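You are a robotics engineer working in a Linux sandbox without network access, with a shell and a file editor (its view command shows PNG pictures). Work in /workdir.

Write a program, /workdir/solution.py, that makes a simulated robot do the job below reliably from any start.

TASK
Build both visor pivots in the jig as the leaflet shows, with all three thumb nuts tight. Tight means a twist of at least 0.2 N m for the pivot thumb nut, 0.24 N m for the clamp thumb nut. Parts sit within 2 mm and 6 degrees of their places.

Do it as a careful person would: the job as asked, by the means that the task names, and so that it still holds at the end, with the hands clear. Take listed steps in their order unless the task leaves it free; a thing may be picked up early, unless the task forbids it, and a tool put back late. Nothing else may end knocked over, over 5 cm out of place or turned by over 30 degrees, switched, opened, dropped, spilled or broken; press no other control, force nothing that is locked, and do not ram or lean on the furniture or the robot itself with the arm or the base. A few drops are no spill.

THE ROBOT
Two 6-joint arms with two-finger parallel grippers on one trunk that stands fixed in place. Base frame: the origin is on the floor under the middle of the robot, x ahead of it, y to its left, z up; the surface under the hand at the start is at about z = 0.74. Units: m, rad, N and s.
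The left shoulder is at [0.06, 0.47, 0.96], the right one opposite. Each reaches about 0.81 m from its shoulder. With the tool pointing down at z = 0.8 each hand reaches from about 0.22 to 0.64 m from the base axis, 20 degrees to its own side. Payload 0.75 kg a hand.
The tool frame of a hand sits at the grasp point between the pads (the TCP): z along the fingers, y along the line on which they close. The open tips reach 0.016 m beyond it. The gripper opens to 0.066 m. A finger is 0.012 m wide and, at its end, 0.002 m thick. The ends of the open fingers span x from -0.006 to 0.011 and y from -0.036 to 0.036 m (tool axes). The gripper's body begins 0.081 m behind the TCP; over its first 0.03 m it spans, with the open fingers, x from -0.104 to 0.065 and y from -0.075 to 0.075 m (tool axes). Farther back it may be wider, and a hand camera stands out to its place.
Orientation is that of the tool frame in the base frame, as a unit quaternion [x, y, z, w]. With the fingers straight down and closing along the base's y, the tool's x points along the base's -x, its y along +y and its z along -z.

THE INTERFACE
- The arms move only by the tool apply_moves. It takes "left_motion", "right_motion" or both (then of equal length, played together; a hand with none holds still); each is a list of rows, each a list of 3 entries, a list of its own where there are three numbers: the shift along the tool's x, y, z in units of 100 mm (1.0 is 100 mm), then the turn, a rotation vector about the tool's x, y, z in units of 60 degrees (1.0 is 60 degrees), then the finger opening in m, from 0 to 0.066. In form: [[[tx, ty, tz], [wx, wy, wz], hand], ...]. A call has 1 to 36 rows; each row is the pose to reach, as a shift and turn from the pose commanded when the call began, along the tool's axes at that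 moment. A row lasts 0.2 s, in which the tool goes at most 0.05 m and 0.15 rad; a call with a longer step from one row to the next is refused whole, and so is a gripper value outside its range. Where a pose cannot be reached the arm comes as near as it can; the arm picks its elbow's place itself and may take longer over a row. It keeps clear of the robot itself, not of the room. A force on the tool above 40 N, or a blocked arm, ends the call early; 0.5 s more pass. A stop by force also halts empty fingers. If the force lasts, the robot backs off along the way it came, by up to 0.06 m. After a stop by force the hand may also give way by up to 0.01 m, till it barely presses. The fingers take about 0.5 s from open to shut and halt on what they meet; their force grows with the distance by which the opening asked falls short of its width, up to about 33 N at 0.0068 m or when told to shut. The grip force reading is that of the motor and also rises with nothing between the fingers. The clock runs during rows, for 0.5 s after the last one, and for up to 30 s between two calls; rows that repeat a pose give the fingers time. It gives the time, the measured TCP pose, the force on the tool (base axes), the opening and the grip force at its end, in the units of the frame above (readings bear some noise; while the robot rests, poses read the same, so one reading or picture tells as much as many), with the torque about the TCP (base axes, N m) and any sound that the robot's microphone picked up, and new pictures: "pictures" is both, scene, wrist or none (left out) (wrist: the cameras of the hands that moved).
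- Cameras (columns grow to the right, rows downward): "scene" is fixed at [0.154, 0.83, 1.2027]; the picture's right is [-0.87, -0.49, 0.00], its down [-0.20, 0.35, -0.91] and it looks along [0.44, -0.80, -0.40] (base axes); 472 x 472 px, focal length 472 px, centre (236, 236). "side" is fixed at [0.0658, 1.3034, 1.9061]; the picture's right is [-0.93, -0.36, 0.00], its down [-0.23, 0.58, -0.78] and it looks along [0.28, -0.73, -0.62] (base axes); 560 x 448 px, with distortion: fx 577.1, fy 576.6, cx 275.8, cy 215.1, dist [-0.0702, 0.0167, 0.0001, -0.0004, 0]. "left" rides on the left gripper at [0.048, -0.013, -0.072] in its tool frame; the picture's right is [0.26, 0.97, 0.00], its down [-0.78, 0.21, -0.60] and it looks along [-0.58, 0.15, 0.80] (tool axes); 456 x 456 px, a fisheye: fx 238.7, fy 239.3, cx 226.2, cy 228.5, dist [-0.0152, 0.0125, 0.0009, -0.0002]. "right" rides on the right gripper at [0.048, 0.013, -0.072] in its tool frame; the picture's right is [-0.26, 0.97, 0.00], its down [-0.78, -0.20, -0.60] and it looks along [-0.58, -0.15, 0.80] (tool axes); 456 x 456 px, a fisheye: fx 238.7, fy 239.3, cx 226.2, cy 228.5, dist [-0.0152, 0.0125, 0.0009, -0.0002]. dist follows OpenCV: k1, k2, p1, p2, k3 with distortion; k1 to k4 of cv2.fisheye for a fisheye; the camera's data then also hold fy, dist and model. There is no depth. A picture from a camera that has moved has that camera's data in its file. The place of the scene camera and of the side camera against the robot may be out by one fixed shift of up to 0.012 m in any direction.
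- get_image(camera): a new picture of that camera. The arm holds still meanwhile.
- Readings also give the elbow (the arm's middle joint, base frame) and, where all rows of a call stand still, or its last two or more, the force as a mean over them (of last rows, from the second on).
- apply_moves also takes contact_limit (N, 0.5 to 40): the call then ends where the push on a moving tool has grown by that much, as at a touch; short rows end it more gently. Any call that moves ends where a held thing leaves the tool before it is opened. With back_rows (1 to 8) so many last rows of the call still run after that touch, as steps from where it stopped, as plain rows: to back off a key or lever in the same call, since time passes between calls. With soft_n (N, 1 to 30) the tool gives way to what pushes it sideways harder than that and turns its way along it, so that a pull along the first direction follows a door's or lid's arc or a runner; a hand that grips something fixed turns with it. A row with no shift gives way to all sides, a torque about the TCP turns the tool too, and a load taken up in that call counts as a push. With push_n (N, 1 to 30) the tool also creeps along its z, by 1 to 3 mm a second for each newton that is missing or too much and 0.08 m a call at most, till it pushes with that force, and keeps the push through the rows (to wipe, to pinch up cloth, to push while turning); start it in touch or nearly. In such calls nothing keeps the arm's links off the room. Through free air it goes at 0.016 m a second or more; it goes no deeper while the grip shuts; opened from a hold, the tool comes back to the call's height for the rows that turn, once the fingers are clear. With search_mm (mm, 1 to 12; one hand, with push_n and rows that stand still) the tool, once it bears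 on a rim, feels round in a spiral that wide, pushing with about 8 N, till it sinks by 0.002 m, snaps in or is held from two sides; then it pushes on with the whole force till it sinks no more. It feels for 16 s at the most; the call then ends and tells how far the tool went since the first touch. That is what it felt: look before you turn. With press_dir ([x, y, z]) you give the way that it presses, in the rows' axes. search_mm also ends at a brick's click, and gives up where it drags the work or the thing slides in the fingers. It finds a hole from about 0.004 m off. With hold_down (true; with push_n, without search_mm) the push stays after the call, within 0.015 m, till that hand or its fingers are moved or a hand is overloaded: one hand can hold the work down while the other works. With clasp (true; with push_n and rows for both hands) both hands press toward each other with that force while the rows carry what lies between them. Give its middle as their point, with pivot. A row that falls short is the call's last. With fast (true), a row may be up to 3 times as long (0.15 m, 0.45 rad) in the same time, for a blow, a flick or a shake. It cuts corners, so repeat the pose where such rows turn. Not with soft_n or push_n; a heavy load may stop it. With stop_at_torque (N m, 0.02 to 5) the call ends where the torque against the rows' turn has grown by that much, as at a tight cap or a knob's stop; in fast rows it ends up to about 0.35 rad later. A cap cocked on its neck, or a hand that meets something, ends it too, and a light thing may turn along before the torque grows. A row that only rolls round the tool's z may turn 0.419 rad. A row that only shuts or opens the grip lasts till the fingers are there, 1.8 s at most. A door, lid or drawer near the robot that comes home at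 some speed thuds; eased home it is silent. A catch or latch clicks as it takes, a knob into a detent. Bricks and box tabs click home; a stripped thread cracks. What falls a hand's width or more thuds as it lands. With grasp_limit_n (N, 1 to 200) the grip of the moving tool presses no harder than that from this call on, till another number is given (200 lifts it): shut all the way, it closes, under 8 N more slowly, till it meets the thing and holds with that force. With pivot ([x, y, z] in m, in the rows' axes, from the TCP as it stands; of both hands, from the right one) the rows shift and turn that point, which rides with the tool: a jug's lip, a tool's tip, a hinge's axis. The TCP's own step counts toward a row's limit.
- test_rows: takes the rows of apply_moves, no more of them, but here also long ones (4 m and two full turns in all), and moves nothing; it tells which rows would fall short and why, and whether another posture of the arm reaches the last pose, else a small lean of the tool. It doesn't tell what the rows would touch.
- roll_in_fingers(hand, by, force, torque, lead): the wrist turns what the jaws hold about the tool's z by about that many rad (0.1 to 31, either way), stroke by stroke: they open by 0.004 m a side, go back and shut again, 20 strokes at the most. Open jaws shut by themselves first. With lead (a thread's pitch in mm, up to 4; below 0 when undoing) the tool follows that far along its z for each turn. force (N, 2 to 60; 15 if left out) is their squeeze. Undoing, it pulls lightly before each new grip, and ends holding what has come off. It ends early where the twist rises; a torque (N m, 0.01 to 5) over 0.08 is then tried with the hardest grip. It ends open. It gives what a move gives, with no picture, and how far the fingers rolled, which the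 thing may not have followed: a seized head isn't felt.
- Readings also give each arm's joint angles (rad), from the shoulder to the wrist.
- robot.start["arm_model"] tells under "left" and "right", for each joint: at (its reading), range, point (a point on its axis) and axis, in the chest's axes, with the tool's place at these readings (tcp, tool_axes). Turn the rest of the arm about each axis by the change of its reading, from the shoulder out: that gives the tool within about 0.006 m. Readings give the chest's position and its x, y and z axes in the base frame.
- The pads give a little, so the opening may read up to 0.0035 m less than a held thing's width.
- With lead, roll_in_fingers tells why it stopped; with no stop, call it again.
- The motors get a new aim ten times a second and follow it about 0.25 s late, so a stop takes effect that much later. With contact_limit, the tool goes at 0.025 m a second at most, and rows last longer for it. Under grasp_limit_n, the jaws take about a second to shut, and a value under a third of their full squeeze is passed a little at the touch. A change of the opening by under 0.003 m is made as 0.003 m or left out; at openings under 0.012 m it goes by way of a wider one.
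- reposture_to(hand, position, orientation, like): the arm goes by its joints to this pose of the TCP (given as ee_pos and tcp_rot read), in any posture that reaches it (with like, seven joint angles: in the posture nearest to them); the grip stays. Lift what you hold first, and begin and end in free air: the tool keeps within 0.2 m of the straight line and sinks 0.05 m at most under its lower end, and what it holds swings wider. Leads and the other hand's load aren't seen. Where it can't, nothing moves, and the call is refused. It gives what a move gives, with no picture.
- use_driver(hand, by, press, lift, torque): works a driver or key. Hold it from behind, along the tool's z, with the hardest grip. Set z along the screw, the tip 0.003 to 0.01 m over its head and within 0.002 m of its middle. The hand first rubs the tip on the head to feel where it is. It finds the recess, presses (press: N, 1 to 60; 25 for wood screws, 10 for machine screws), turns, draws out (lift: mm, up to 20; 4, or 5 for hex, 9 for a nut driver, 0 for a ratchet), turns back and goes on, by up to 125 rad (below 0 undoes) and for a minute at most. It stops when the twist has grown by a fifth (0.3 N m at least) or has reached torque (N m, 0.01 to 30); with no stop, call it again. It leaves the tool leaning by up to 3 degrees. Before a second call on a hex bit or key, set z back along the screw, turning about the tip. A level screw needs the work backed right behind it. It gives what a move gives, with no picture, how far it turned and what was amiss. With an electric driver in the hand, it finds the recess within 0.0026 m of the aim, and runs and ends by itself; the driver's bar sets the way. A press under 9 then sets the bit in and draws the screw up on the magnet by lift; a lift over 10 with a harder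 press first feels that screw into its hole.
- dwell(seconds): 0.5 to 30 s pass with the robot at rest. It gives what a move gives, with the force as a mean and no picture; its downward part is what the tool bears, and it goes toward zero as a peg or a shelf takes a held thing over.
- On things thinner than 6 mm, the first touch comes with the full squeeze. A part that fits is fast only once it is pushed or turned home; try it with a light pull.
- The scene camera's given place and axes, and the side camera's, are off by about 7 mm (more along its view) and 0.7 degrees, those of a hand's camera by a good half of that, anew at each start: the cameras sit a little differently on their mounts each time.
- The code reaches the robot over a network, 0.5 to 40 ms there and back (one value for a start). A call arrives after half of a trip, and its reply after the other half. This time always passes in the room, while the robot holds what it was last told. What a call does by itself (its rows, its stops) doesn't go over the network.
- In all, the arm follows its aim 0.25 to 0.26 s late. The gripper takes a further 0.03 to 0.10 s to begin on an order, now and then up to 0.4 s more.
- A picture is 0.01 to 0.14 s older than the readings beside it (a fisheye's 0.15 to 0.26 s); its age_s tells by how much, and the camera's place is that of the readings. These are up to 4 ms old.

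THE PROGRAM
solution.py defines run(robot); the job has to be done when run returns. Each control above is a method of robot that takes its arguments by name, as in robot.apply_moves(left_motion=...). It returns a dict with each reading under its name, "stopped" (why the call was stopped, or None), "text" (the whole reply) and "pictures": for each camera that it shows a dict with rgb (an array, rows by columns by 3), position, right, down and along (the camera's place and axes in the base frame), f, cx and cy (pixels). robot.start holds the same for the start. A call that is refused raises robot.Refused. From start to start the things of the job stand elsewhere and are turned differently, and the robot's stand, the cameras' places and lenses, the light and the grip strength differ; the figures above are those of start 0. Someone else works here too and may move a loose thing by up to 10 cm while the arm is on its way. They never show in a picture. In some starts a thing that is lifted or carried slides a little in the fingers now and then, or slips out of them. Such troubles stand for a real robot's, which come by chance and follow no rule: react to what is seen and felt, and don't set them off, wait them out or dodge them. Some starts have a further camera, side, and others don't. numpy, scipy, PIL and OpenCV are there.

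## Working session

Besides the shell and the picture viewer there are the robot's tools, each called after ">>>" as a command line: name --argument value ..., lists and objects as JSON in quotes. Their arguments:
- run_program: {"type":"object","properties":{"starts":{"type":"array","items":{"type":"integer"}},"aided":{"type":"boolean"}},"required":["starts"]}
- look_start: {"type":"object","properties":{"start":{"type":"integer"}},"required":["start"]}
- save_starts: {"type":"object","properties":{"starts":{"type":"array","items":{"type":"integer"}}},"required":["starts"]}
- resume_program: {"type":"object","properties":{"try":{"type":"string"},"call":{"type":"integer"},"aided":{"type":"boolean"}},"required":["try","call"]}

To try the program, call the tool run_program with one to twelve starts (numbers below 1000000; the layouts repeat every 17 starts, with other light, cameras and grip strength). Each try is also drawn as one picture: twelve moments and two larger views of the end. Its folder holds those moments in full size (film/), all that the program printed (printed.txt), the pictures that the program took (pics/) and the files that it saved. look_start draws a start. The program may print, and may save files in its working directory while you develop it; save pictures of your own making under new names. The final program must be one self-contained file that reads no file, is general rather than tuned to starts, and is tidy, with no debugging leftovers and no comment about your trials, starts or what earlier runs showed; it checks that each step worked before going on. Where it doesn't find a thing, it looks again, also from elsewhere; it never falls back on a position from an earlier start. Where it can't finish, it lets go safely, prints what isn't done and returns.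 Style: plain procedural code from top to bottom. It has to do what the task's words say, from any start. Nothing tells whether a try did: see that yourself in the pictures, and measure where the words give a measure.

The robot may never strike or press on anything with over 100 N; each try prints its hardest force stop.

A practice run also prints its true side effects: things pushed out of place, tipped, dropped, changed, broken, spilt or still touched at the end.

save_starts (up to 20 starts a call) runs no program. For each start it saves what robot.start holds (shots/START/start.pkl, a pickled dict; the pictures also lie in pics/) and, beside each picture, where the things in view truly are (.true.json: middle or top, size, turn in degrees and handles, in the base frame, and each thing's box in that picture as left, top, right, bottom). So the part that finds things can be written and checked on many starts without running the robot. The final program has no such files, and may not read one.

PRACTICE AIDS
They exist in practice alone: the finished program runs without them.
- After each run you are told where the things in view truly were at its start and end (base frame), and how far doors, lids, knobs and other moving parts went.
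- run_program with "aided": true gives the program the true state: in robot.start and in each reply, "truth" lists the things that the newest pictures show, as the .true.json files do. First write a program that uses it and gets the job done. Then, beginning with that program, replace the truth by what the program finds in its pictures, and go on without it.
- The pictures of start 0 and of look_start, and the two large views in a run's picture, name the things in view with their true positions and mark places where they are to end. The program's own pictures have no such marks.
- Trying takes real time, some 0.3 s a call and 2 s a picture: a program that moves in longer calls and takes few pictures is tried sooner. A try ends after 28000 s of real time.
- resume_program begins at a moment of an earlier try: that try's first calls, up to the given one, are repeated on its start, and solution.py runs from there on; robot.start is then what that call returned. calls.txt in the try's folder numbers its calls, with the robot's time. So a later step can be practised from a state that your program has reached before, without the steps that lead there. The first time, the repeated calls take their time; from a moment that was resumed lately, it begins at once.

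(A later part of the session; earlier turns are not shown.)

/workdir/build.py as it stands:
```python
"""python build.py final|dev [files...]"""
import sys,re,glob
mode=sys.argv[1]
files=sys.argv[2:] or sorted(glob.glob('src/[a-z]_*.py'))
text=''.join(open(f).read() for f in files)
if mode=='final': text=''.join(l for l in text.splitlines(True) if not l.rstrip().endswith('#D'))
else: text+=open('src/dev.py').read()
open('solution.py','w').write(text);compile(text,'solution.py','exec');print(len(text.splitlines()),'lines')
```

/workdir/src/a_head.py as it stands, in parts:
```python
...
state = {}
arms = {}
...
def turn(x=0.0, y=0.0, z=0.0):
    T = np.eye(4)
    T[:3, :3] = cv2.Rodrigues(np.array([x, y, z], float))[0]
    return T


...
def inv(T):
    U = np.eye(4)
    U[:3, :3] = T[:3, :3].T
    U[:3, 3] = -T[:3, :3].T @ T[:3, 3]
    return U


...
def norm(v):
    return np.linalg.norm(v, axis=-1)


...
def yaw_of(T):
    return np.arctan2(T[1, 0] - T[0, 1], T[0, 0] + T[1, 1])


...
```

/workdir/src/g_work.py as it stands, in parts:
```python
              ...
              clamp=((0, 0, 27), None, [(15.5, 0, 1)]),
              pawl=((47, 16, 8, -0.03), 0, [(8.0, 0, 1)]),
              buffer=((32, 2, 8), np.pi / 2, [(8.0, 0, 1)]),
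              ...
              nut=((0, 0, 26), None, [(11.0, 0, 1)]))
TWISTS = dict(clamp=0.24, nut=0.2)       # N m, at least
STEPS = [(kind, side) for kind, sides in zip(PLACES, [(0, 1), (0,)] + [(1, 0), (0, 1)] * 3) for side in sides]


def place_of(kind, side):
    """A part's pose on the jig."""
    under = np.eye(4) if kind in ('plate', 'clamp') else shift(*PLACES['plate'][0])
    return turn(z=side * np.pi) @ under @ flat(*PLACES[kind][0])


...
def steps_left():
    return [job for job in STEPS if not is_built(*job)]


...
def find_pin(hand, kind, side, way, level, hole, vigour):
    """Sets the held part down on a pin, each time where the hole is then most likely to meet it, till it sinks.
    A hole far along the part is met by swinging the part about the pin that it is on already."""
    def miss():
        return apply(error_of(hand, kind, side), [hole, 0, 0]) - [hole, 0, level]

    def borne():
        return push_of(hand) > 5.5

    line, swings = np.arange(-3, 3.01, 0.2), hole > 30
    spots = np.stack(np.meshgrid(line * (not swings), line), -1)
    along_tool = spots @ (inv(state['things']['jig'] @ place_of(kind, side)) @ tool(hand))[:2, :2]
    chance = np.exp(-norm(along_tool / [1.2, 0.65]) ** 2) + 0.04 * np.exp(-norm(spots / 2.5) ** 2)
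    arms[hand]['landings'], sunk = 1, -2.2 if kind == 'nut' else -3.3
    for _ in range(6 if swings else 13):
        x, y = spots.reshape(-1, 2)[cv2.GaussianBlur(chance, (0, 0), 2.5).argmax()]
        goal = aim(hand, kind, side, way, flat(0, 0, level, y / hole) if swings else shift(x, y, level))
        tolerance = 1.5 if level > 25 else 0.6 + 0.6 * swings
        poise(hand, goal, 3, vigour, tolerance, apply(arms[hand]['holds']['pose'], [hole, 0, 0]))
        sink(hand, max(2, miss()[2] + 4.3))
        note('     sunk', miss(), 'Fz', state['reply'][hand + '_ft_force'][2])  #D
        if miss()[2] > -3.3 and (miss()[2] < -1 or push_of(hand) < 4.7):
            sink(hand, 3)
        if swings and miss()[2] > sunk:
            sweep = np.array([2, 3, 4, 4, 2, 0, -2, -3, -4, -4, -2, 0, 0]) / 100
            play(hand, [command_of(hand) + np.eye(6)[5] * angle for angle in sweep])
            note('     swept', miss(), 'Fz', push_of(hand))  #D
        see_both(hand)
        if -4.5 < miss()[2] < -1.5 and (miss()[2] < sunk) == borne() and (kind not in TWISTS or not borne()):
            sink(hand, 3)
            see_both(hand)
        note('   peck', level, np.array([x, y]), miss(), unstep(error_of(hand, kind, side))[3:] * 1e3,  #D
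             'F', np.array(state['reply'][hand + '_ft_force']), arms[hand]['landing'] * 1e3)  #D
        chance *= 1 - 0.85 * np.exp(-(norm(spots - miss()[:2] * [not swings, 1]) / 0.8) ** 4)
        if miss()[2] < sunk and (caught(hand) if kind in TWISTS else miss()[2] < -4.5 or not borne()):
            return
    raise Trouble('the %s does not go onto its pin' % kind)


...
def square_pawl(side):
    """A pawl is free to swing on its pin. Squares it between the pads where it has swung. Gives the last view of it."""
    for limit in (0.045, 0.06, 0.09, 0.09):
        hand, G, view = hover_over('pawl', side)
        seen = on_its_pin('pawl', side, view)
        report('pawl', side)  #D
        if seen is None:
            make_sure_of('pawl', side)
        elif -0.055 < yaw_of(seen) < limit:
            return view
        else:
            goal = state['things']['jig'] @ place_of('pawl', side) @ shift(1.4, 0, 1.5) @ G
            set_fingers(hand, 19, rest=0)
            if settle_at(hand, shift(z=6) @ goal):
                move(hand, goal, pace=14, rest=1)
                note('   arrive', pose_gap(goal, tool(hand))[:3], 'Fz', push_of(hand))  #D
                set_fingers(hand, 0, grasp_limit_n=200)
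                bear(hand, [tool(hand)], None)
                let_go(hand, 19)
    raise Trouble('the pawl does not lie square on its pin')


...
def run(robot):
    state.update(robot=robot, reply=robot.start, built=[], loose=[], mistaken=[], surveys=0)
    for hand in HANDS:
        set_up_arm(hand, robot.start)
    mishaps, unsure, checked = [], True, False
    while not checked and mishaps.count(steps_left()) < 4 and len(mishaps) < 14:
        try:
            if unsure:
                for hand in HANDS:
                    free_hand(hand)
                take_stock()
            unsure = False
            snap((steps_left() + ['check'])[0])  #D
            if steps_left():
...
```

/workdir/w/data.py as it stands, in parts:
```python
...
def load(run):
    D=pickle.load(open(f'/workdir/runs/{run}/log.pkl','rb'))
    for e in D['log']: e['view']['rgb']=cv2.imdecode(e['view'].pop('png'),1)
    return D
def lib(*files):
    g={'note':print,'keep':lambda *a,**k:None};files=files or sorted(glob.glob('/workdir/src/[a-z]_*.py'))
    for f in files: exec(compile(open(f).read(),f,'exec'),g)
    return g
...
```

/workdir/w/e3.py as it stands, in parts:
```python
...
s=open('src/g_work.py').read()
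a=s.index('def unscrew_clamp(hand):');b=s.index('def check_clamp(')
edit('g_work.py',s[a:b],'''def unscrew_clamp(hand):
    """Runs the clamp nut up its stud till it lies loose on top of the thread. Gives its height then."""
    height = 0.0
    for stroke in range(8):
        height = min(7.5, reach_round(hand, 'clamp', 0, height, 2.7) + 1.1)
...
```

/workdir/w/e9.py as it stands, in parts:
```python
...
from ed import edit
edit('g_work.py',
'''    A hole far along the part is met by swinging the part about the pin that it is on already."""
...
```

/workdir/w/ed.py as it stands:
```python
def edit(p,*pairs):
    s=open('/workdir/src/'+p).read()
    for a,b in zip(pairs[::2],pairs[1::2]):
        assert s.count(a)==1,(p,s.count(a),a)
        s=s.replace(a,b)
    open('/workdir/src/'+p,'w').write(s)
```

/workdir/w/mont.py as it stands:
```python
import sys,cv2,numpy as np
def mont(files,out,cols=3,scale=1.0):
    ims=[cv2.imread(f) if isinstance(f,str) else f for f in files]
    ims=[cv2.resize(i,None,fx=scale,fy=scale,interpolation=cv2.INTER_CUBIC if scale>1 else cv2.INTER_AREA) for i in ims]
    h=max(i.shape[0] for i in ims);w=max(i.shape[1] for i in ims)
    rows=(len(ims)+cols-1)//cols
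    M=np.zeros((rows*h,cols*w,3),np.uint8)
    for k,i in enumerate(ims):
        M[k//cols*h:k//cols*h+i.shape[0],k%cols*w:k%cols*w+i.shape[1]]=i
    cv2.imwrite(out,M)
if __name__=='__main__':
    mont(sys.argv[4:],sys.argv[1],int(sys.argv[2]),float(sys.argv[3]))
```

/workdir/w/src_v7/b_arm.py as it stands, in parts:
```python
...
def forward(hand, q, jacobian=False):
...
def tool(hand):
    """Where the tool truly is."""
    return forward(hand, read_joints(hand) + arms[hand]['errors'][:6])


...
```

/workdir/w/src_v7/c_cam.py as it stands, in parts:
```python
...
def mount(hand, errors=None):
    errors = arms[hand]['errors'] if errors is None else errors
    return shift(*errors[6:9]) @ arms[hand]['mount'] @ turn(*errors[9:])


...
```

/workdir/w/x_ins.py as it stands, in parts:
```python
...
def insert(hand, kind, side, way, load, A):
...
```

```bash
cd /workdir; export OMP_NUM_THREADS=1 OPENBLAS_NUM_THREADS=1; cat w/t_home.py; cat w/t_peck.py; python w/dbg.py 032_start109 0 9999 'found|next|risen|poise|twist|sunk' | grep -B6 -A3 "p9.5" | cut -c1-150 | head -40
```

```text
import sys,re,glob,collections,numpy as np
R=collections.defaultdict(list)
for p in sys.argv[1:]:
  for f in sorted(glob.glob('/workdir/runs/%s_*/dbg.txt'%p)):
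    pend=None
    for l in open(f):
        m=re.search(r"===== \('(\w+)', (\d)\)",l)
        if m: stage=m[1]
        m=re.search(r'peck.*?\] \[(.*?)\].* F \[(.*?)\]',l)
        if m: pk=(float(m[1].split()[2]),float(m[2].split()[2]))
        m=re.search(r'\[(\d+) .*home \[(.*?)\] F \[(.*?)\]',l)
        if m: pend=(f.split('/')[-2][:3]+'/'+f.split('/')[-2][9:]+':'+m[1],float(m[2].split()[2]),float(m[3].split()[2]),pk)
        m=re.search(r'TRUE (\w+) (\d) \[(.*?)\] (\d+)',l)
        if m and pend and m[1]==stage:
            v=[float(x) for x in m[3].split()];R[stage].append(pend+(np.hypot(v[0],v[1])<3 and abs(v[2])<1.5 and int(m[4])<5,));pend=None
for k,L in R.items():
    if k in('nut','clamp'):continue
    z=np.array([l[1] for l in L if l[4]]);F=np.array([l[2] for l in L if l[4]])
    print(k,len(z),'z',np.percentile(z,[0,10,50,90,100]).round(1),'F',np.percentile(F,[0,10,50,90,100]).round(1),'top',sorted([l[:4] for l in L if l[4]],key=lambda l:-l[1])[:3]);print('   BAD',[l[:4] for l in L if not l[4]])
import sys,re,glob,collections,numpy as np
R=collections.defaultdict(list)
for p in sys.argv[1:]:
  for f in sorted(glob.glob('/workdir/runs/%s_*/dbg.txt'%p)):
    n=0
    for l in open(f):
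        m=re.search(r"===== \('(\w+)', (\d)\)",l)
        if m: stage=m[1];side=m[2];R[stage,'n'].append(0)
        m=re.search(r'\[(\d+) .*peck (\S+) \[(.*?)\] \[(.*?)\] \[(.*?)\].* F \[(.*?)\]',l)
        if m: R[stage,m[2]].append((f.split('/')[-2][9:]+':'+m[1],[float(x) for x in m[4].split()],[float(x) for x in m[5].split()],[float(x) for x in m[6].split()]))
for k,L in R.items():
    if k[1]=='n':continue
    M=np.array([l[1] for l in L]);ok=M[:,2]<-3.2;print(k,len(L),'pecks',ok.sum(),'sunk')
L=[l for l in R['cover','6.0'] if not l[0].startswith('76')]
for l in sorted(L,key=lambda l:l[1][2]): print(l[0],l[1],'t',round(l[2][1]),'F',l[3][2],end=' | ')
for key in (('cover','19.0'),('buffer','8.0'),('catch','8.0'),('plate','6.0')):
    print('\n',key);run=None
    for l in R[key]:
        if l[0][:2]!=run: run=l[0][:2];print('\n'+run,end=' ')
        print(('(%.1f,%.1f)'%tuple(l[1][:2]) if l[1][2]>-3.2 else '*'),end=' ')
1012 take left wheel [-0.7 0.4 0 0 0 0] 0.6
1013 arrive [-2.2 0.4 -0.6] Fz 2.2
1014 again [1.6 -0.1 3] Fz 2.1
1015 again [0.2 -0.3 -0.6] Fz -4.6
1020 hover [0.9 0.2 35.8 -8.6 0.2 -3140.8] {i .58} {i .55} {w[0.1 -0.2 1.7 | -0 2 1] .73}
1024 p29.0 aim[0 0] miss[3.9 0.4 -7.7] tilt[23 8] Fz1.5 {i .55} {w .71}
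1030 p9.5 aim[0 0] miss[0.5 -0.5 1.2] tilt[5 9] Fz5.3 {i[-0.3 -0.1 0.4 | -0 -2 -0] .53} {w .69}
1036 p9.5 aim[-0.4 0.2] miss[0.7 0 1.4] tilt[-66 4] Fz6 {i[-0.5 0 0.4 | 1 46 -0] .56} {w .62}
1039 p9.5 aim[-0.6 0] miss[-1.5 -0.9 2.3] tilt[-72 4] Fz8.8 {i[-0.3 0.1 0 | -2 47 -0] .53} {w .62}
1042 p9.5 aim[-0.4 0.2] miss[-0.9 0.6 3.4] tilt[-45 5] Fz8.4 {i[0 0.1 0 | 1 34 -0] .56} {w[-1.1 -1.6 -0.7 | 0 4 10] .51}
1046 p9.5 aim[-0.4 0] miss[-1.8 -0.1 1.8] tilt[-60 -0] Fz14 {i[0.1 -0.1 -0.5 | -3 46 0] .57} {w[0.3 0.3 0.7 | 3 0 0] .53}
1049 p9.5 aim[-0.4 0] miss[-2 -0.4 0.8] tilt[-28 -22] Fz7.6 {i[0.2 0 -0.4 | -10 28 -0] .61} {w .57}
1053 p9.5 aim[-0.4 0] miss[-1.4 -0.4 0.9] tilt[-3 -16] Fz7.4 {i .57} {w .57}
1058 p9.5 aim[-0.2 0] miss[1.2 0 -4] tilt[23 -4] Fz1.7 {i .55} {w[0.4 0.7 -0.7 | 4 -6 -5] .52}
1059 home [0.3 -0.2 0.9 19.3 -5.1 -3135.9] F [-2.9 2.2 9.8]
1063 placed wheel [0.1 0 0.3 2.3 2.5 0] 0.59 {w .6}
1063 2010s ===== ('wheel', 1)
--
1070 take right wheel [0.4 -0.1 0 0 0 -0] 0.58
1071 arrive [0.1 0.9 1.7] Fz 6.3
1072 again [1.2 0.7 0.4] Fz -5.7
1077 SLID [-1 0.4 2.2 -0.9 15.1 -0] 0.5195102158204029 0.4879794400110836 {i .64}
1077 hover [0 0.4 38.3 -7.8 14.5 3134.2] {i[-0.1 -0.1 0.3 | 0 4 0] .49} {w .79}
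1080 p29.0 aim[0 0] miss[1.1 -1.5 -3.9] tilt[-5 10] Fz2.1 {i .57} {w .77}
1084 p9.5 aim[0 0] miss[0.4 -0.6 -0.6] tilt[17 -16] Fz5.4 {i .61} {w .73}
1088 p9.5 aim[-0.4 0.2] miss[0.3 -0.4 -4.9] tilt[-2 -1] Fz3.9 {i .6} {w .74}
1089 home [0.1 -0.3 0.9 -1.4 -2.7 -3140.5] F [-2.9 -4.4 5.1]
1093 placed wheel [0 0.2 0.7 -4.9 -0.2 -0] 0.58 {w[0.3 -0.1 -1.2 | -5 1 1] .73}
1093 2068s ===== ('cover', 1)
```

```bash
cd /workdir; export OMP_NUM_THREADS=1 OPENBLAS_NUM_THREADS=1; cat > w/t_ray.py <<'E'
import sys,re;sys.path.insert(0,'w')
from data import *
import collections
g=lib();G=type('G',(),g);R=collections.defaultdict(list)
for r in sorted(glob.glob('runs/03[12]_*')):
    D=pickle.load(open(r+'/log.pkl','rb'));G.arms.update(D['arms']);ov={e['call']:e for e in D['log'] if e['tag']=='over'}
    num=lambda s:np.array([float(x) for x in s.split()])
    for l in open(r+'/dbg.txt'):
        m=re.search(r"===== \('(\w+)', (\d)",l)
        if m: kind,side=m[1],int(m[2]);P=[]
        if 'MISHAP' in l: P=[]
        m=re.match(r'\[(\d+) .*peck (\S+)',l)
        if m:
            p=re.findall(r'\[(.*?)\]',l);P.append((int(m[1]),float(m[2]),num(p[2]),num(p[4])[2]))
        if ' home ' in l and P:
            h=num(re.findall(r'\[(.*?)\]',l)[1]);e=ov[P[-1][0]];pl=e['jig']@G.place_of(kind,side)
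            v=e['view'];C=G.inv(pl)@G.forward(v['hand'],v['q']+G.arms[v['hand']]['errors'][:6])@G.mount(v['hand'],G.arms[v['hand']]['errors'])
            ray=-C[:3,3];u=ray[:2]/np.linalg.norm(ray[:2]);w=np.array([-u[1],u[0]])
            last=[p for p in P if p[1]==P[-1][1]]
            R[kind].append((h[2],h[:2]@u,h[:2]@w,np.linalg.norm(ray[:2])/-ray[2],last[0][2][2] if len(last)>1 else np.nan,len(last),last[0][2][:2]@u))
for k,v in R.items():
    v=np.array(v);ok=np.isfinite(v[:,4])
    print(k,len(v),'z %.2f+-%.2f along %.2f+-%.2f across %.2f+-%.2f'%(v[:,0].mean(),v[:,0].std(),v[:,1].mean(),v[:,1].std(),v[:,2].mean(),v[:,2].std()),'ray %.2f'%v[:,3].mean(),'slope %.2f r %.2f'%(np.polyfit(v[:,0],v[:,1],1)[0],np.corrcoef(v[:,0],v[:,1])[0,1]))
    print('    blocked first: (h, first along, final along, n)',*['(%.1f %.1f>%.1f %d)'%(a[4],a[6],a[1],a[5]) for a in sorted(v[ok].tolist(),key=lambda a:a[4])])
E
python w/t_ray.py
```

```text
plate 46 z 0.81+-0.48 along -0.90+-0.48 across 0.10+-0.29 ray 0.58 slope 0.01 r 0.01
    blocked first: (h, first along, final along, n) (-0.3 -0.5>-0.9 2) (0.2 -2.1>-1.5 2) (0.6 2.4>-0.7 3) (0.8 0.1>-1.0 2) (0.8 -0.6>-0.4 2) (0.8 0.6>-1.1 2) (0.9 0.5>-1.3 2) (0.9 1.5>-1.3 2) (0.9 0.8>-1.4 4) (1.0 0.8>-1.1 3) (1.1 0.9>-1.4 2) (1.1 0.8>-1.3 3) (1.1 0.9>-1.3 2) (1.2 1.0>-1.8 5) (1.2 0.4>-1.1 2) (1.2 0.6>-1.3 5) (1.3 0.8>-1.1 2) (1.6 4.4>-1.2 2) (1.6 1.2>-1.3 3)
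clamp 23 z 7.51+-0.80 along -0.04+-0.58 across 0.08+-0.32 ray 0.45 slope -0.61 r -0.84
    blocked first: (h, first along, final along, n) (-3.1 -1.3>0.9 5) (-1.8 0.2>0.7 3) (-1.1 -0.3>0.3 2) (-0.9 -1.0>0.3 2) (-0.8 0.7>-0.4 3) (-0.6 -0.8>0.9 2) (1.9 0.4>-1.4 3)
pawl 46 z 0.32+-0.57 along 0.07+-0.52 across 0.04+-0.26 ray 0.49 slope -0.34 r -0.37
    blocked first: (h, first along, final along, n) (-2.6 0.0>1.0 4) (-1.4 -0.9>0.2 2) (-1.2 -0.2>0.2 2) (-0.6 -0.2>0.1 2) (-0.4 -0.8>0.5 2) (-0.4 -0.8>0.2 2) (-0.3 -0.8>0.2 2) (-0.2 -1.6>0.3 2) (0.0 -1.0>-0.4 2) (1.1 0.7>-0.9 2)
buffer 44 z 0.31+-1.00 along -0.15+-0.45 across -0.20+-0.36 ray 0.49 slope -0.28 r -0.61
    blocked first: (h, first along, final along, n) (-3.0 -0.5>-0.4 2) (-2.9 0.4>0.3 4) (-2.5 0.3>0.5 5) (-2.3 -0.0>0.3 2) (-2.2 0.0>0.1 2) (-2.2 -0.3>-0.2 2) (-2.0 -0.2>0.2 2) (-1.5 -0.1>-0.5 2) (-1.4 0.1>0.2 2) (-0.1 0.6>1.1 7) (0.9 -0.4>-0.7 5) (2.1 1.5>-1.2 2)
catch 42 z -0.03+-0.62 along 0.24+-0.45 across 0.06+-0.37 ray 0.51 slope -0.34 r -0.48
    blocked first: (h, first along, final along, n) (-2.4 0.5>-0.2 6) (-1.5 -0.2>0.8 3) (-1.5 0.3>0.3 2) (-1.1 -1.3>0.7 5) (-0.7 -0.8>0.5 2) (-0.7 0.3>0.8 3) (-0.5 -0.2>0.8 4) (-0.4 -0.2>0.2 2) (-0.3 -0.2>0.5 3) (-0.2 -0.4>-0.3 3) (0.3 -1.2>-0.3 2) (0.9 -0.1>-0.7 2)
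wheel 42 z 0.31+-0.79 along -0.34+-0.74 across 0.20+-0.37 ray 0.48 slope -0.73 r -0.78
    blocked first: (h, first along, final along, n) (-2.6 0.4>0.4 5) (-2.6 0.3>1.3 2) (-2.2 0.7>1.4 3) (-2.0 0.2>0.1 2) (-2.0 -0.2>-0.0 3) (-1.8 0.2>0.3 2) (-1.2 -1.2>-0.0 2) (-0.6 -0.1>-1.6 5) (-0.6 -0.6>-0.2 2) (-0.6 -0.6>-0.2 2) (1.2 -0.4>-0.2 8) (1.2 1.2>-1.0 4)
cover 41 z 0.74+-0.36 along -0.50+-0.53 across 0.16+-0.46 ray 0.53 slope -0.24 r -0.16
    blocked first: (h, first along, final along, n) (-1.5 -0.4>-0.6 3) (-1.1 -0.6>-0.5 3) (0.2 -0.4>-0.3 3) (0.4 -0.2>-0.6 3)
nut 40 z 6.70+-0.99 along 0.23+-0.68 across -0.14+-0.72 ray 0.44 slope 0.01 r 0.02
    blocked first: (h, first along, final along, n) (-2.4 -1.2>-0.5 3) (-2.0 -0.1>1.1 3) (-1.4 0.3>0.6 7) (-1.0 0.2>-0.1 3) (0.5 2.0>0.9 2)
```

```bash
cd /workdir; export OMP_NUM_THREADS=1 OPENBLAS_NUM_THREADS=1; python - <<'E'
import sys;sys.path.insert(0,'w')
from ed import edit
edit('g_work.py',
"""    line, swings = np.arange(-3, 3.01, 0.2), hole > 30
    spots = np.stack(np.meshgrid(line * (not swings), line), -1)
    along_tool = spots @ (inv(state['things']['jig'] @ place_of(kind, side)) @ tool(hand))[:2, :2]
    chance = np.exp(-norm(along_tool / [1.2, 0.65]) ** 2) + 0.04 * np.exp(-norm(spots / 2.5) ** 2)
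    arms[hand]['landings'], sunk = 1, -2.2 if kind == 'nut' else -3.3
    for _ in range(6 if swings else 13):
        x, y = spots.reshape(-1, 2)[cv2.GaussianBlur(chance, (0, 0), 2.5).argmax()]
""","""    line, swings = np.arange(-3.6, 3.61, 0.2), hole > 30
    spots, untried, stops = np.stack(np.meshgrid(line * (not swings), line), -1), np.ones((len(line),) * 2), []
    eye = inv(state['things']['jig'] @ place_of(kind, side)) @ tool(hand) @ arms[hand]['mount']
    toward, aside = np.moveaxis(spots @ turn(z=np.arctan2(eye[1, 3], eye[0, 3]))[:2, :2], -1, 0)
    arms[hand]['landings'], sunk = 1, -2.2 if kind == 'nut' else -3.3
    for _ in range(6 if swings else 13):
        # A picture is least sure along its line of sight; the height at which the part stops shows that error.
        likely = 0 if swings else SIGHT_ERRORS.get(kind, 0) + 0.45 * np.clip(np.median(stops or [0]), -3, 3)
        chance = np.exp(-((toward - likely) / 1.2) ** 2 - (aside / 0.65) ** 2) + 0.04 * np.exp(-norm(spots / 2.5) ** 2)
        x, y = spots.reshape(-1, 2)[cv2.GaussianBlur(chance * untried, (0, 0), 2.5).argmax()]
""",
"""        chance *= 1 - 0.85 * np.exp(-(norm(spots - miss()[:2] * [not swings, 1]) / 0.8) ** 4)
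""","""        untried *= 1 - 0.85 * np.exp(-(norm(spots - miss()[:2] * [not swings, 1]) / 0.8) ** 4)
        stops = (stops + [miss()[2]])[:3]
""",
"""TWISTS = dict(clamp=0.24, nut=0.2)       # N m, at least
""","""TWISTS = dict(clamp=0.24, nut=0.2)       # N m, at least
SIGHT_ERRORS = dict(plate=0.8, cover=0.5, wheel=0.3)      # so much too near the camera these parts seem in the hand
""",
"""pawl=((47, 16, 8, -0.03)""","""pawl=((47, 16, 8, -0.04)""",
"""for limit in (0.045, 0.06, 0.09, 0.09):""","""for limit in (0.042, 0.06, 0.09, 0.1):""",
"""elif -0.055 < yaw_of(seen) < limit:""","""elif -0.038 < yaw_of(seen) < limit:""",
"""mishaps.count(steps_left()) < 4 and len(mishaps) < 14""","""mishaps.count(steps_left()) < 6 and len(mishaps) < 18""")
E
python build.py dev; python w/lint.py; sed -n '/^def find_pin/,/^def on_its_pin/p' src/g_work.py; grep -n "def mount" -A8 src/c_cam.py
```

```text
2265 lines
unused: ['BRASS', 'time', 'true_parts']
long lines [2230, 2245, 2247, 2250, 2254, 2262, 2265]
def find_pin(hand, kind, side, way, level, hole, vigour):
    """Sets the held part down on a pin, each time where the hole is then most likely to meet it, till it sinks.
    A hole far along the part is met by swinging the part about the pin that it is on already."""
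    def miss():
        return apply(error_of(hand, kind, side), [hole, 0, 0]) - [hole, 0, level]

    def borne():
        return push_of(hand) > 5.5

    line, swings = np.arange(-3.6, 3.61, 0.2), hole > 30
    spots, untried, stops = np.stack(np.meshgrid(line * (not swings), line), -1), np.ones((len(line),) * 2), []
    eye = inv(state['things']['jig'] @ place_of(kind, side)) @ tool(hand) @ arms[hand]['mount']
    toward, aside = np.moveaxis(spots @ turn(z=np.arctan2(eye[1, 3], eye[0, 3]))[:2, :2], -1, 0)
    arms[hand]['landings'], sunk = 1, -2.2 if kind == 'nut' else -3.3
    for _ in range(6 if swings else 13):
        # A picture is least sure along its line of sight; the height at which the part stops shows that error.
        likely = 0 if swings else SIGHT_ERRORS.get(kind, 0) + 0.45 * np.clip(np.median(stops or [0]), -3, 3)
        chance = np.exp(-((toward - likely) / 1.2) ** 2 - (aside / 0.65) ** 2) + 0.04 * np.exp(-norm(spots / 2.5) ** 2)
        x, y = spots.reshape(-1, 2)[cv2.GaussianBlur(chance * untried, (0, 0), 2.5).argmax()]
        goal = aim(hand, kind, side, way, flat(0, 0, level, y / hole) if swings else shift(x, y, level))
        tolerance = 1.5 if level > 25 else 0.6 + 0.6 * swings
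        poise(hand, goal, 3, vigour, tolerance, apply(arms[hand]['holds']['pose'], [hole, 0, 0]))
        sink(hand, max(2, miss()[2] + 4.3))
        note('     sunk', miss(), 'Fz', state['reply'][hand + '_ft_force'][2])  #D
        if miss()[2] > -3.3 and (miss()[2] < -1 or push_of(hand) < 4.7):
            sink(hand, 3)
        if swings and miss()[2] > sunk:
            sweep = np.array([2, 3, 4, 4, 2, 0, -2, -3, -4, -4, -2, 0, 0]) / 100
            play(hand, [command_of(hand) + np.eye(6)[5] * angle for angle in sweep])
            note('     swept', miss(), 'Fz', push_of(hand))  #D
        see_both(hand)
        if -4.5 < miss()[2] < -1.5 and (miss()[2] < sunk) == borne() and (kind not in TWISTS or not borne()):
            sink(hand, 3)
            see_both(hand)
        note('   peck', level, np.array([x, y]), miss(), unstep(error_of(hand, kind, side))[3:] * 1e3,  #D
             'F', np.array(state['reply'][hand + '_ft_force']), arms[hand]['landing'] * 1e3)  #D
        untried *= 1 - 0.85 * np.exp(-(norm(spots - miss()[:2] * [not swings, 1]) / 0.8) ** 4)
        stops = (stops + [miss()[2]])[:3]
        if miss()[2] < sunk and (caught(hand) if kind in TWISTS else miss()[2] < -4.5 or not borne()):
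            return
    raise Trouble('the %s does not go onto its pin' % kind)


def fit_part(hand, kind, side, way):
    """Carries the held part to its place and pushes it home, or as far as its thread. Gives its height then."""
    pins = PLACES[kind][2]
    travel(hand, aim(hand, kind, side, way, shift(z=pins[0][0] + 11)))
    renew_command(hand)
    see_both(hand)
    note('   hover', unstep(error_of(hand, kind, side)) * [1, 1, 1, 1e3, 1e3, 1e3])  #D
    for k, pin in enumerate(pins):
        if k:
            press_down(hand, error_of(hand, kind, side)[2, 3] - pin[0] - 4, 0)
        find_pin(hand, kind, side, way, *pin)
    press_down(hand, error_of(hand, kind, side)[2, 3] - 5 * (kind in TWISTS), 3)
    note('   home', unstep(error_of(hand, kind, side)) * [1, 1, 1, 1e3, 1e3, 1e3],  #D
         'F', np.array(state['reply'][hand + '_ft_force']))  #D
    *aside, height = error_of(hand, kind, side)[:3, 3]
    if norm(aside) > 3.2 or (height > pins[0][0] - 1.7 if kind in TWISTS else height > 3.2 and push_of(hand) > 9):
        raise Trouble('the %s does not go down on its pin' % kind)
    bear(hand, [tool(hand)], None)
    arms[hand]['holds'] = None
    return height


def on_its_pin(kind, side, view, height=0.0):
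171:def mount(hand, errors=None):
172-    errors = arms[hand]['errors'] if errors is None else errors
173-    return shift(*errors[6:9]) @ arms[hand]['mount'] @ turn(*errors[9:])
174-
175-
176-def view_tool(view):
177-    """Where the tool was. A view without joint angles is taken in the tool's own frame."""
178-    return np.eye(4) if view['q'] is None else forward(view['hand'], view['q'] + arms[view['hand']]['errors'][:6])
179-
```

```bash
cd /workdir && ls && ls w | head -80 && wc -l src/*.py solution.py && cp -r src w/src_v8 && python build.py dev && python w/lint.py
```

```text
build.py
pics
runs
shots
solution.py
src
start0
w
_snap.py
a.png
an1.py
an2.py
b.png
ba1.py
base.py
cal1.py
cam.py
data.py
dbg.py
dims1.py
dims2.py
dims3.py
dims4.py
dims5.py
dims6.py
dims7.py
e1.py
e2.py
e3.py
e4.py
e7.py
e8.py
e9.py
ed.py
edge0.py
fing.pkl
in.pkl
jigfit.pkl
kin.py
leaf.py
lint.py
look.py
mk_pecks.py
mont.py
o0.txt
o1.txt
o2.txt
pecks
platefit.pkl
resume.py
runs
show.py
sr.py
src_v1
src_v2
src_v3
src_v3b
src_v4
src_v5
src_v6
src_v7
t1.py
t_abs.py
t_all.py
t_b.py
t_bias.py
t_board.py
t_cal.py
t_case.py
t_clamp.py
t_col.py
t_cover.py
t_creep.py
t_crop.py
t_drag.py
t_drift.py
t_exam.py
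t_find.py
t_fing.py
t_fing2.py
t_first.py
t_floor.py
t_full.py
t_grey.py
t_hand.py
t_hist.py
t_home.py
t_in.py
    74 src/a_head.py
   348 src/b_arm.py
   342 src/c_cam.py
   236 src/d_find.py
    48 src/dev.py
   144 src/e_part.py
   332 src/f_grip.py
   741 src/g_work.py
  2265 solution.py
  4530 total
2265 lines
unused: ['BRASS', 'time', 'true_parts']
long lines [2230, 2245, 2247, 2250, 2254, 2262, 2265]
```

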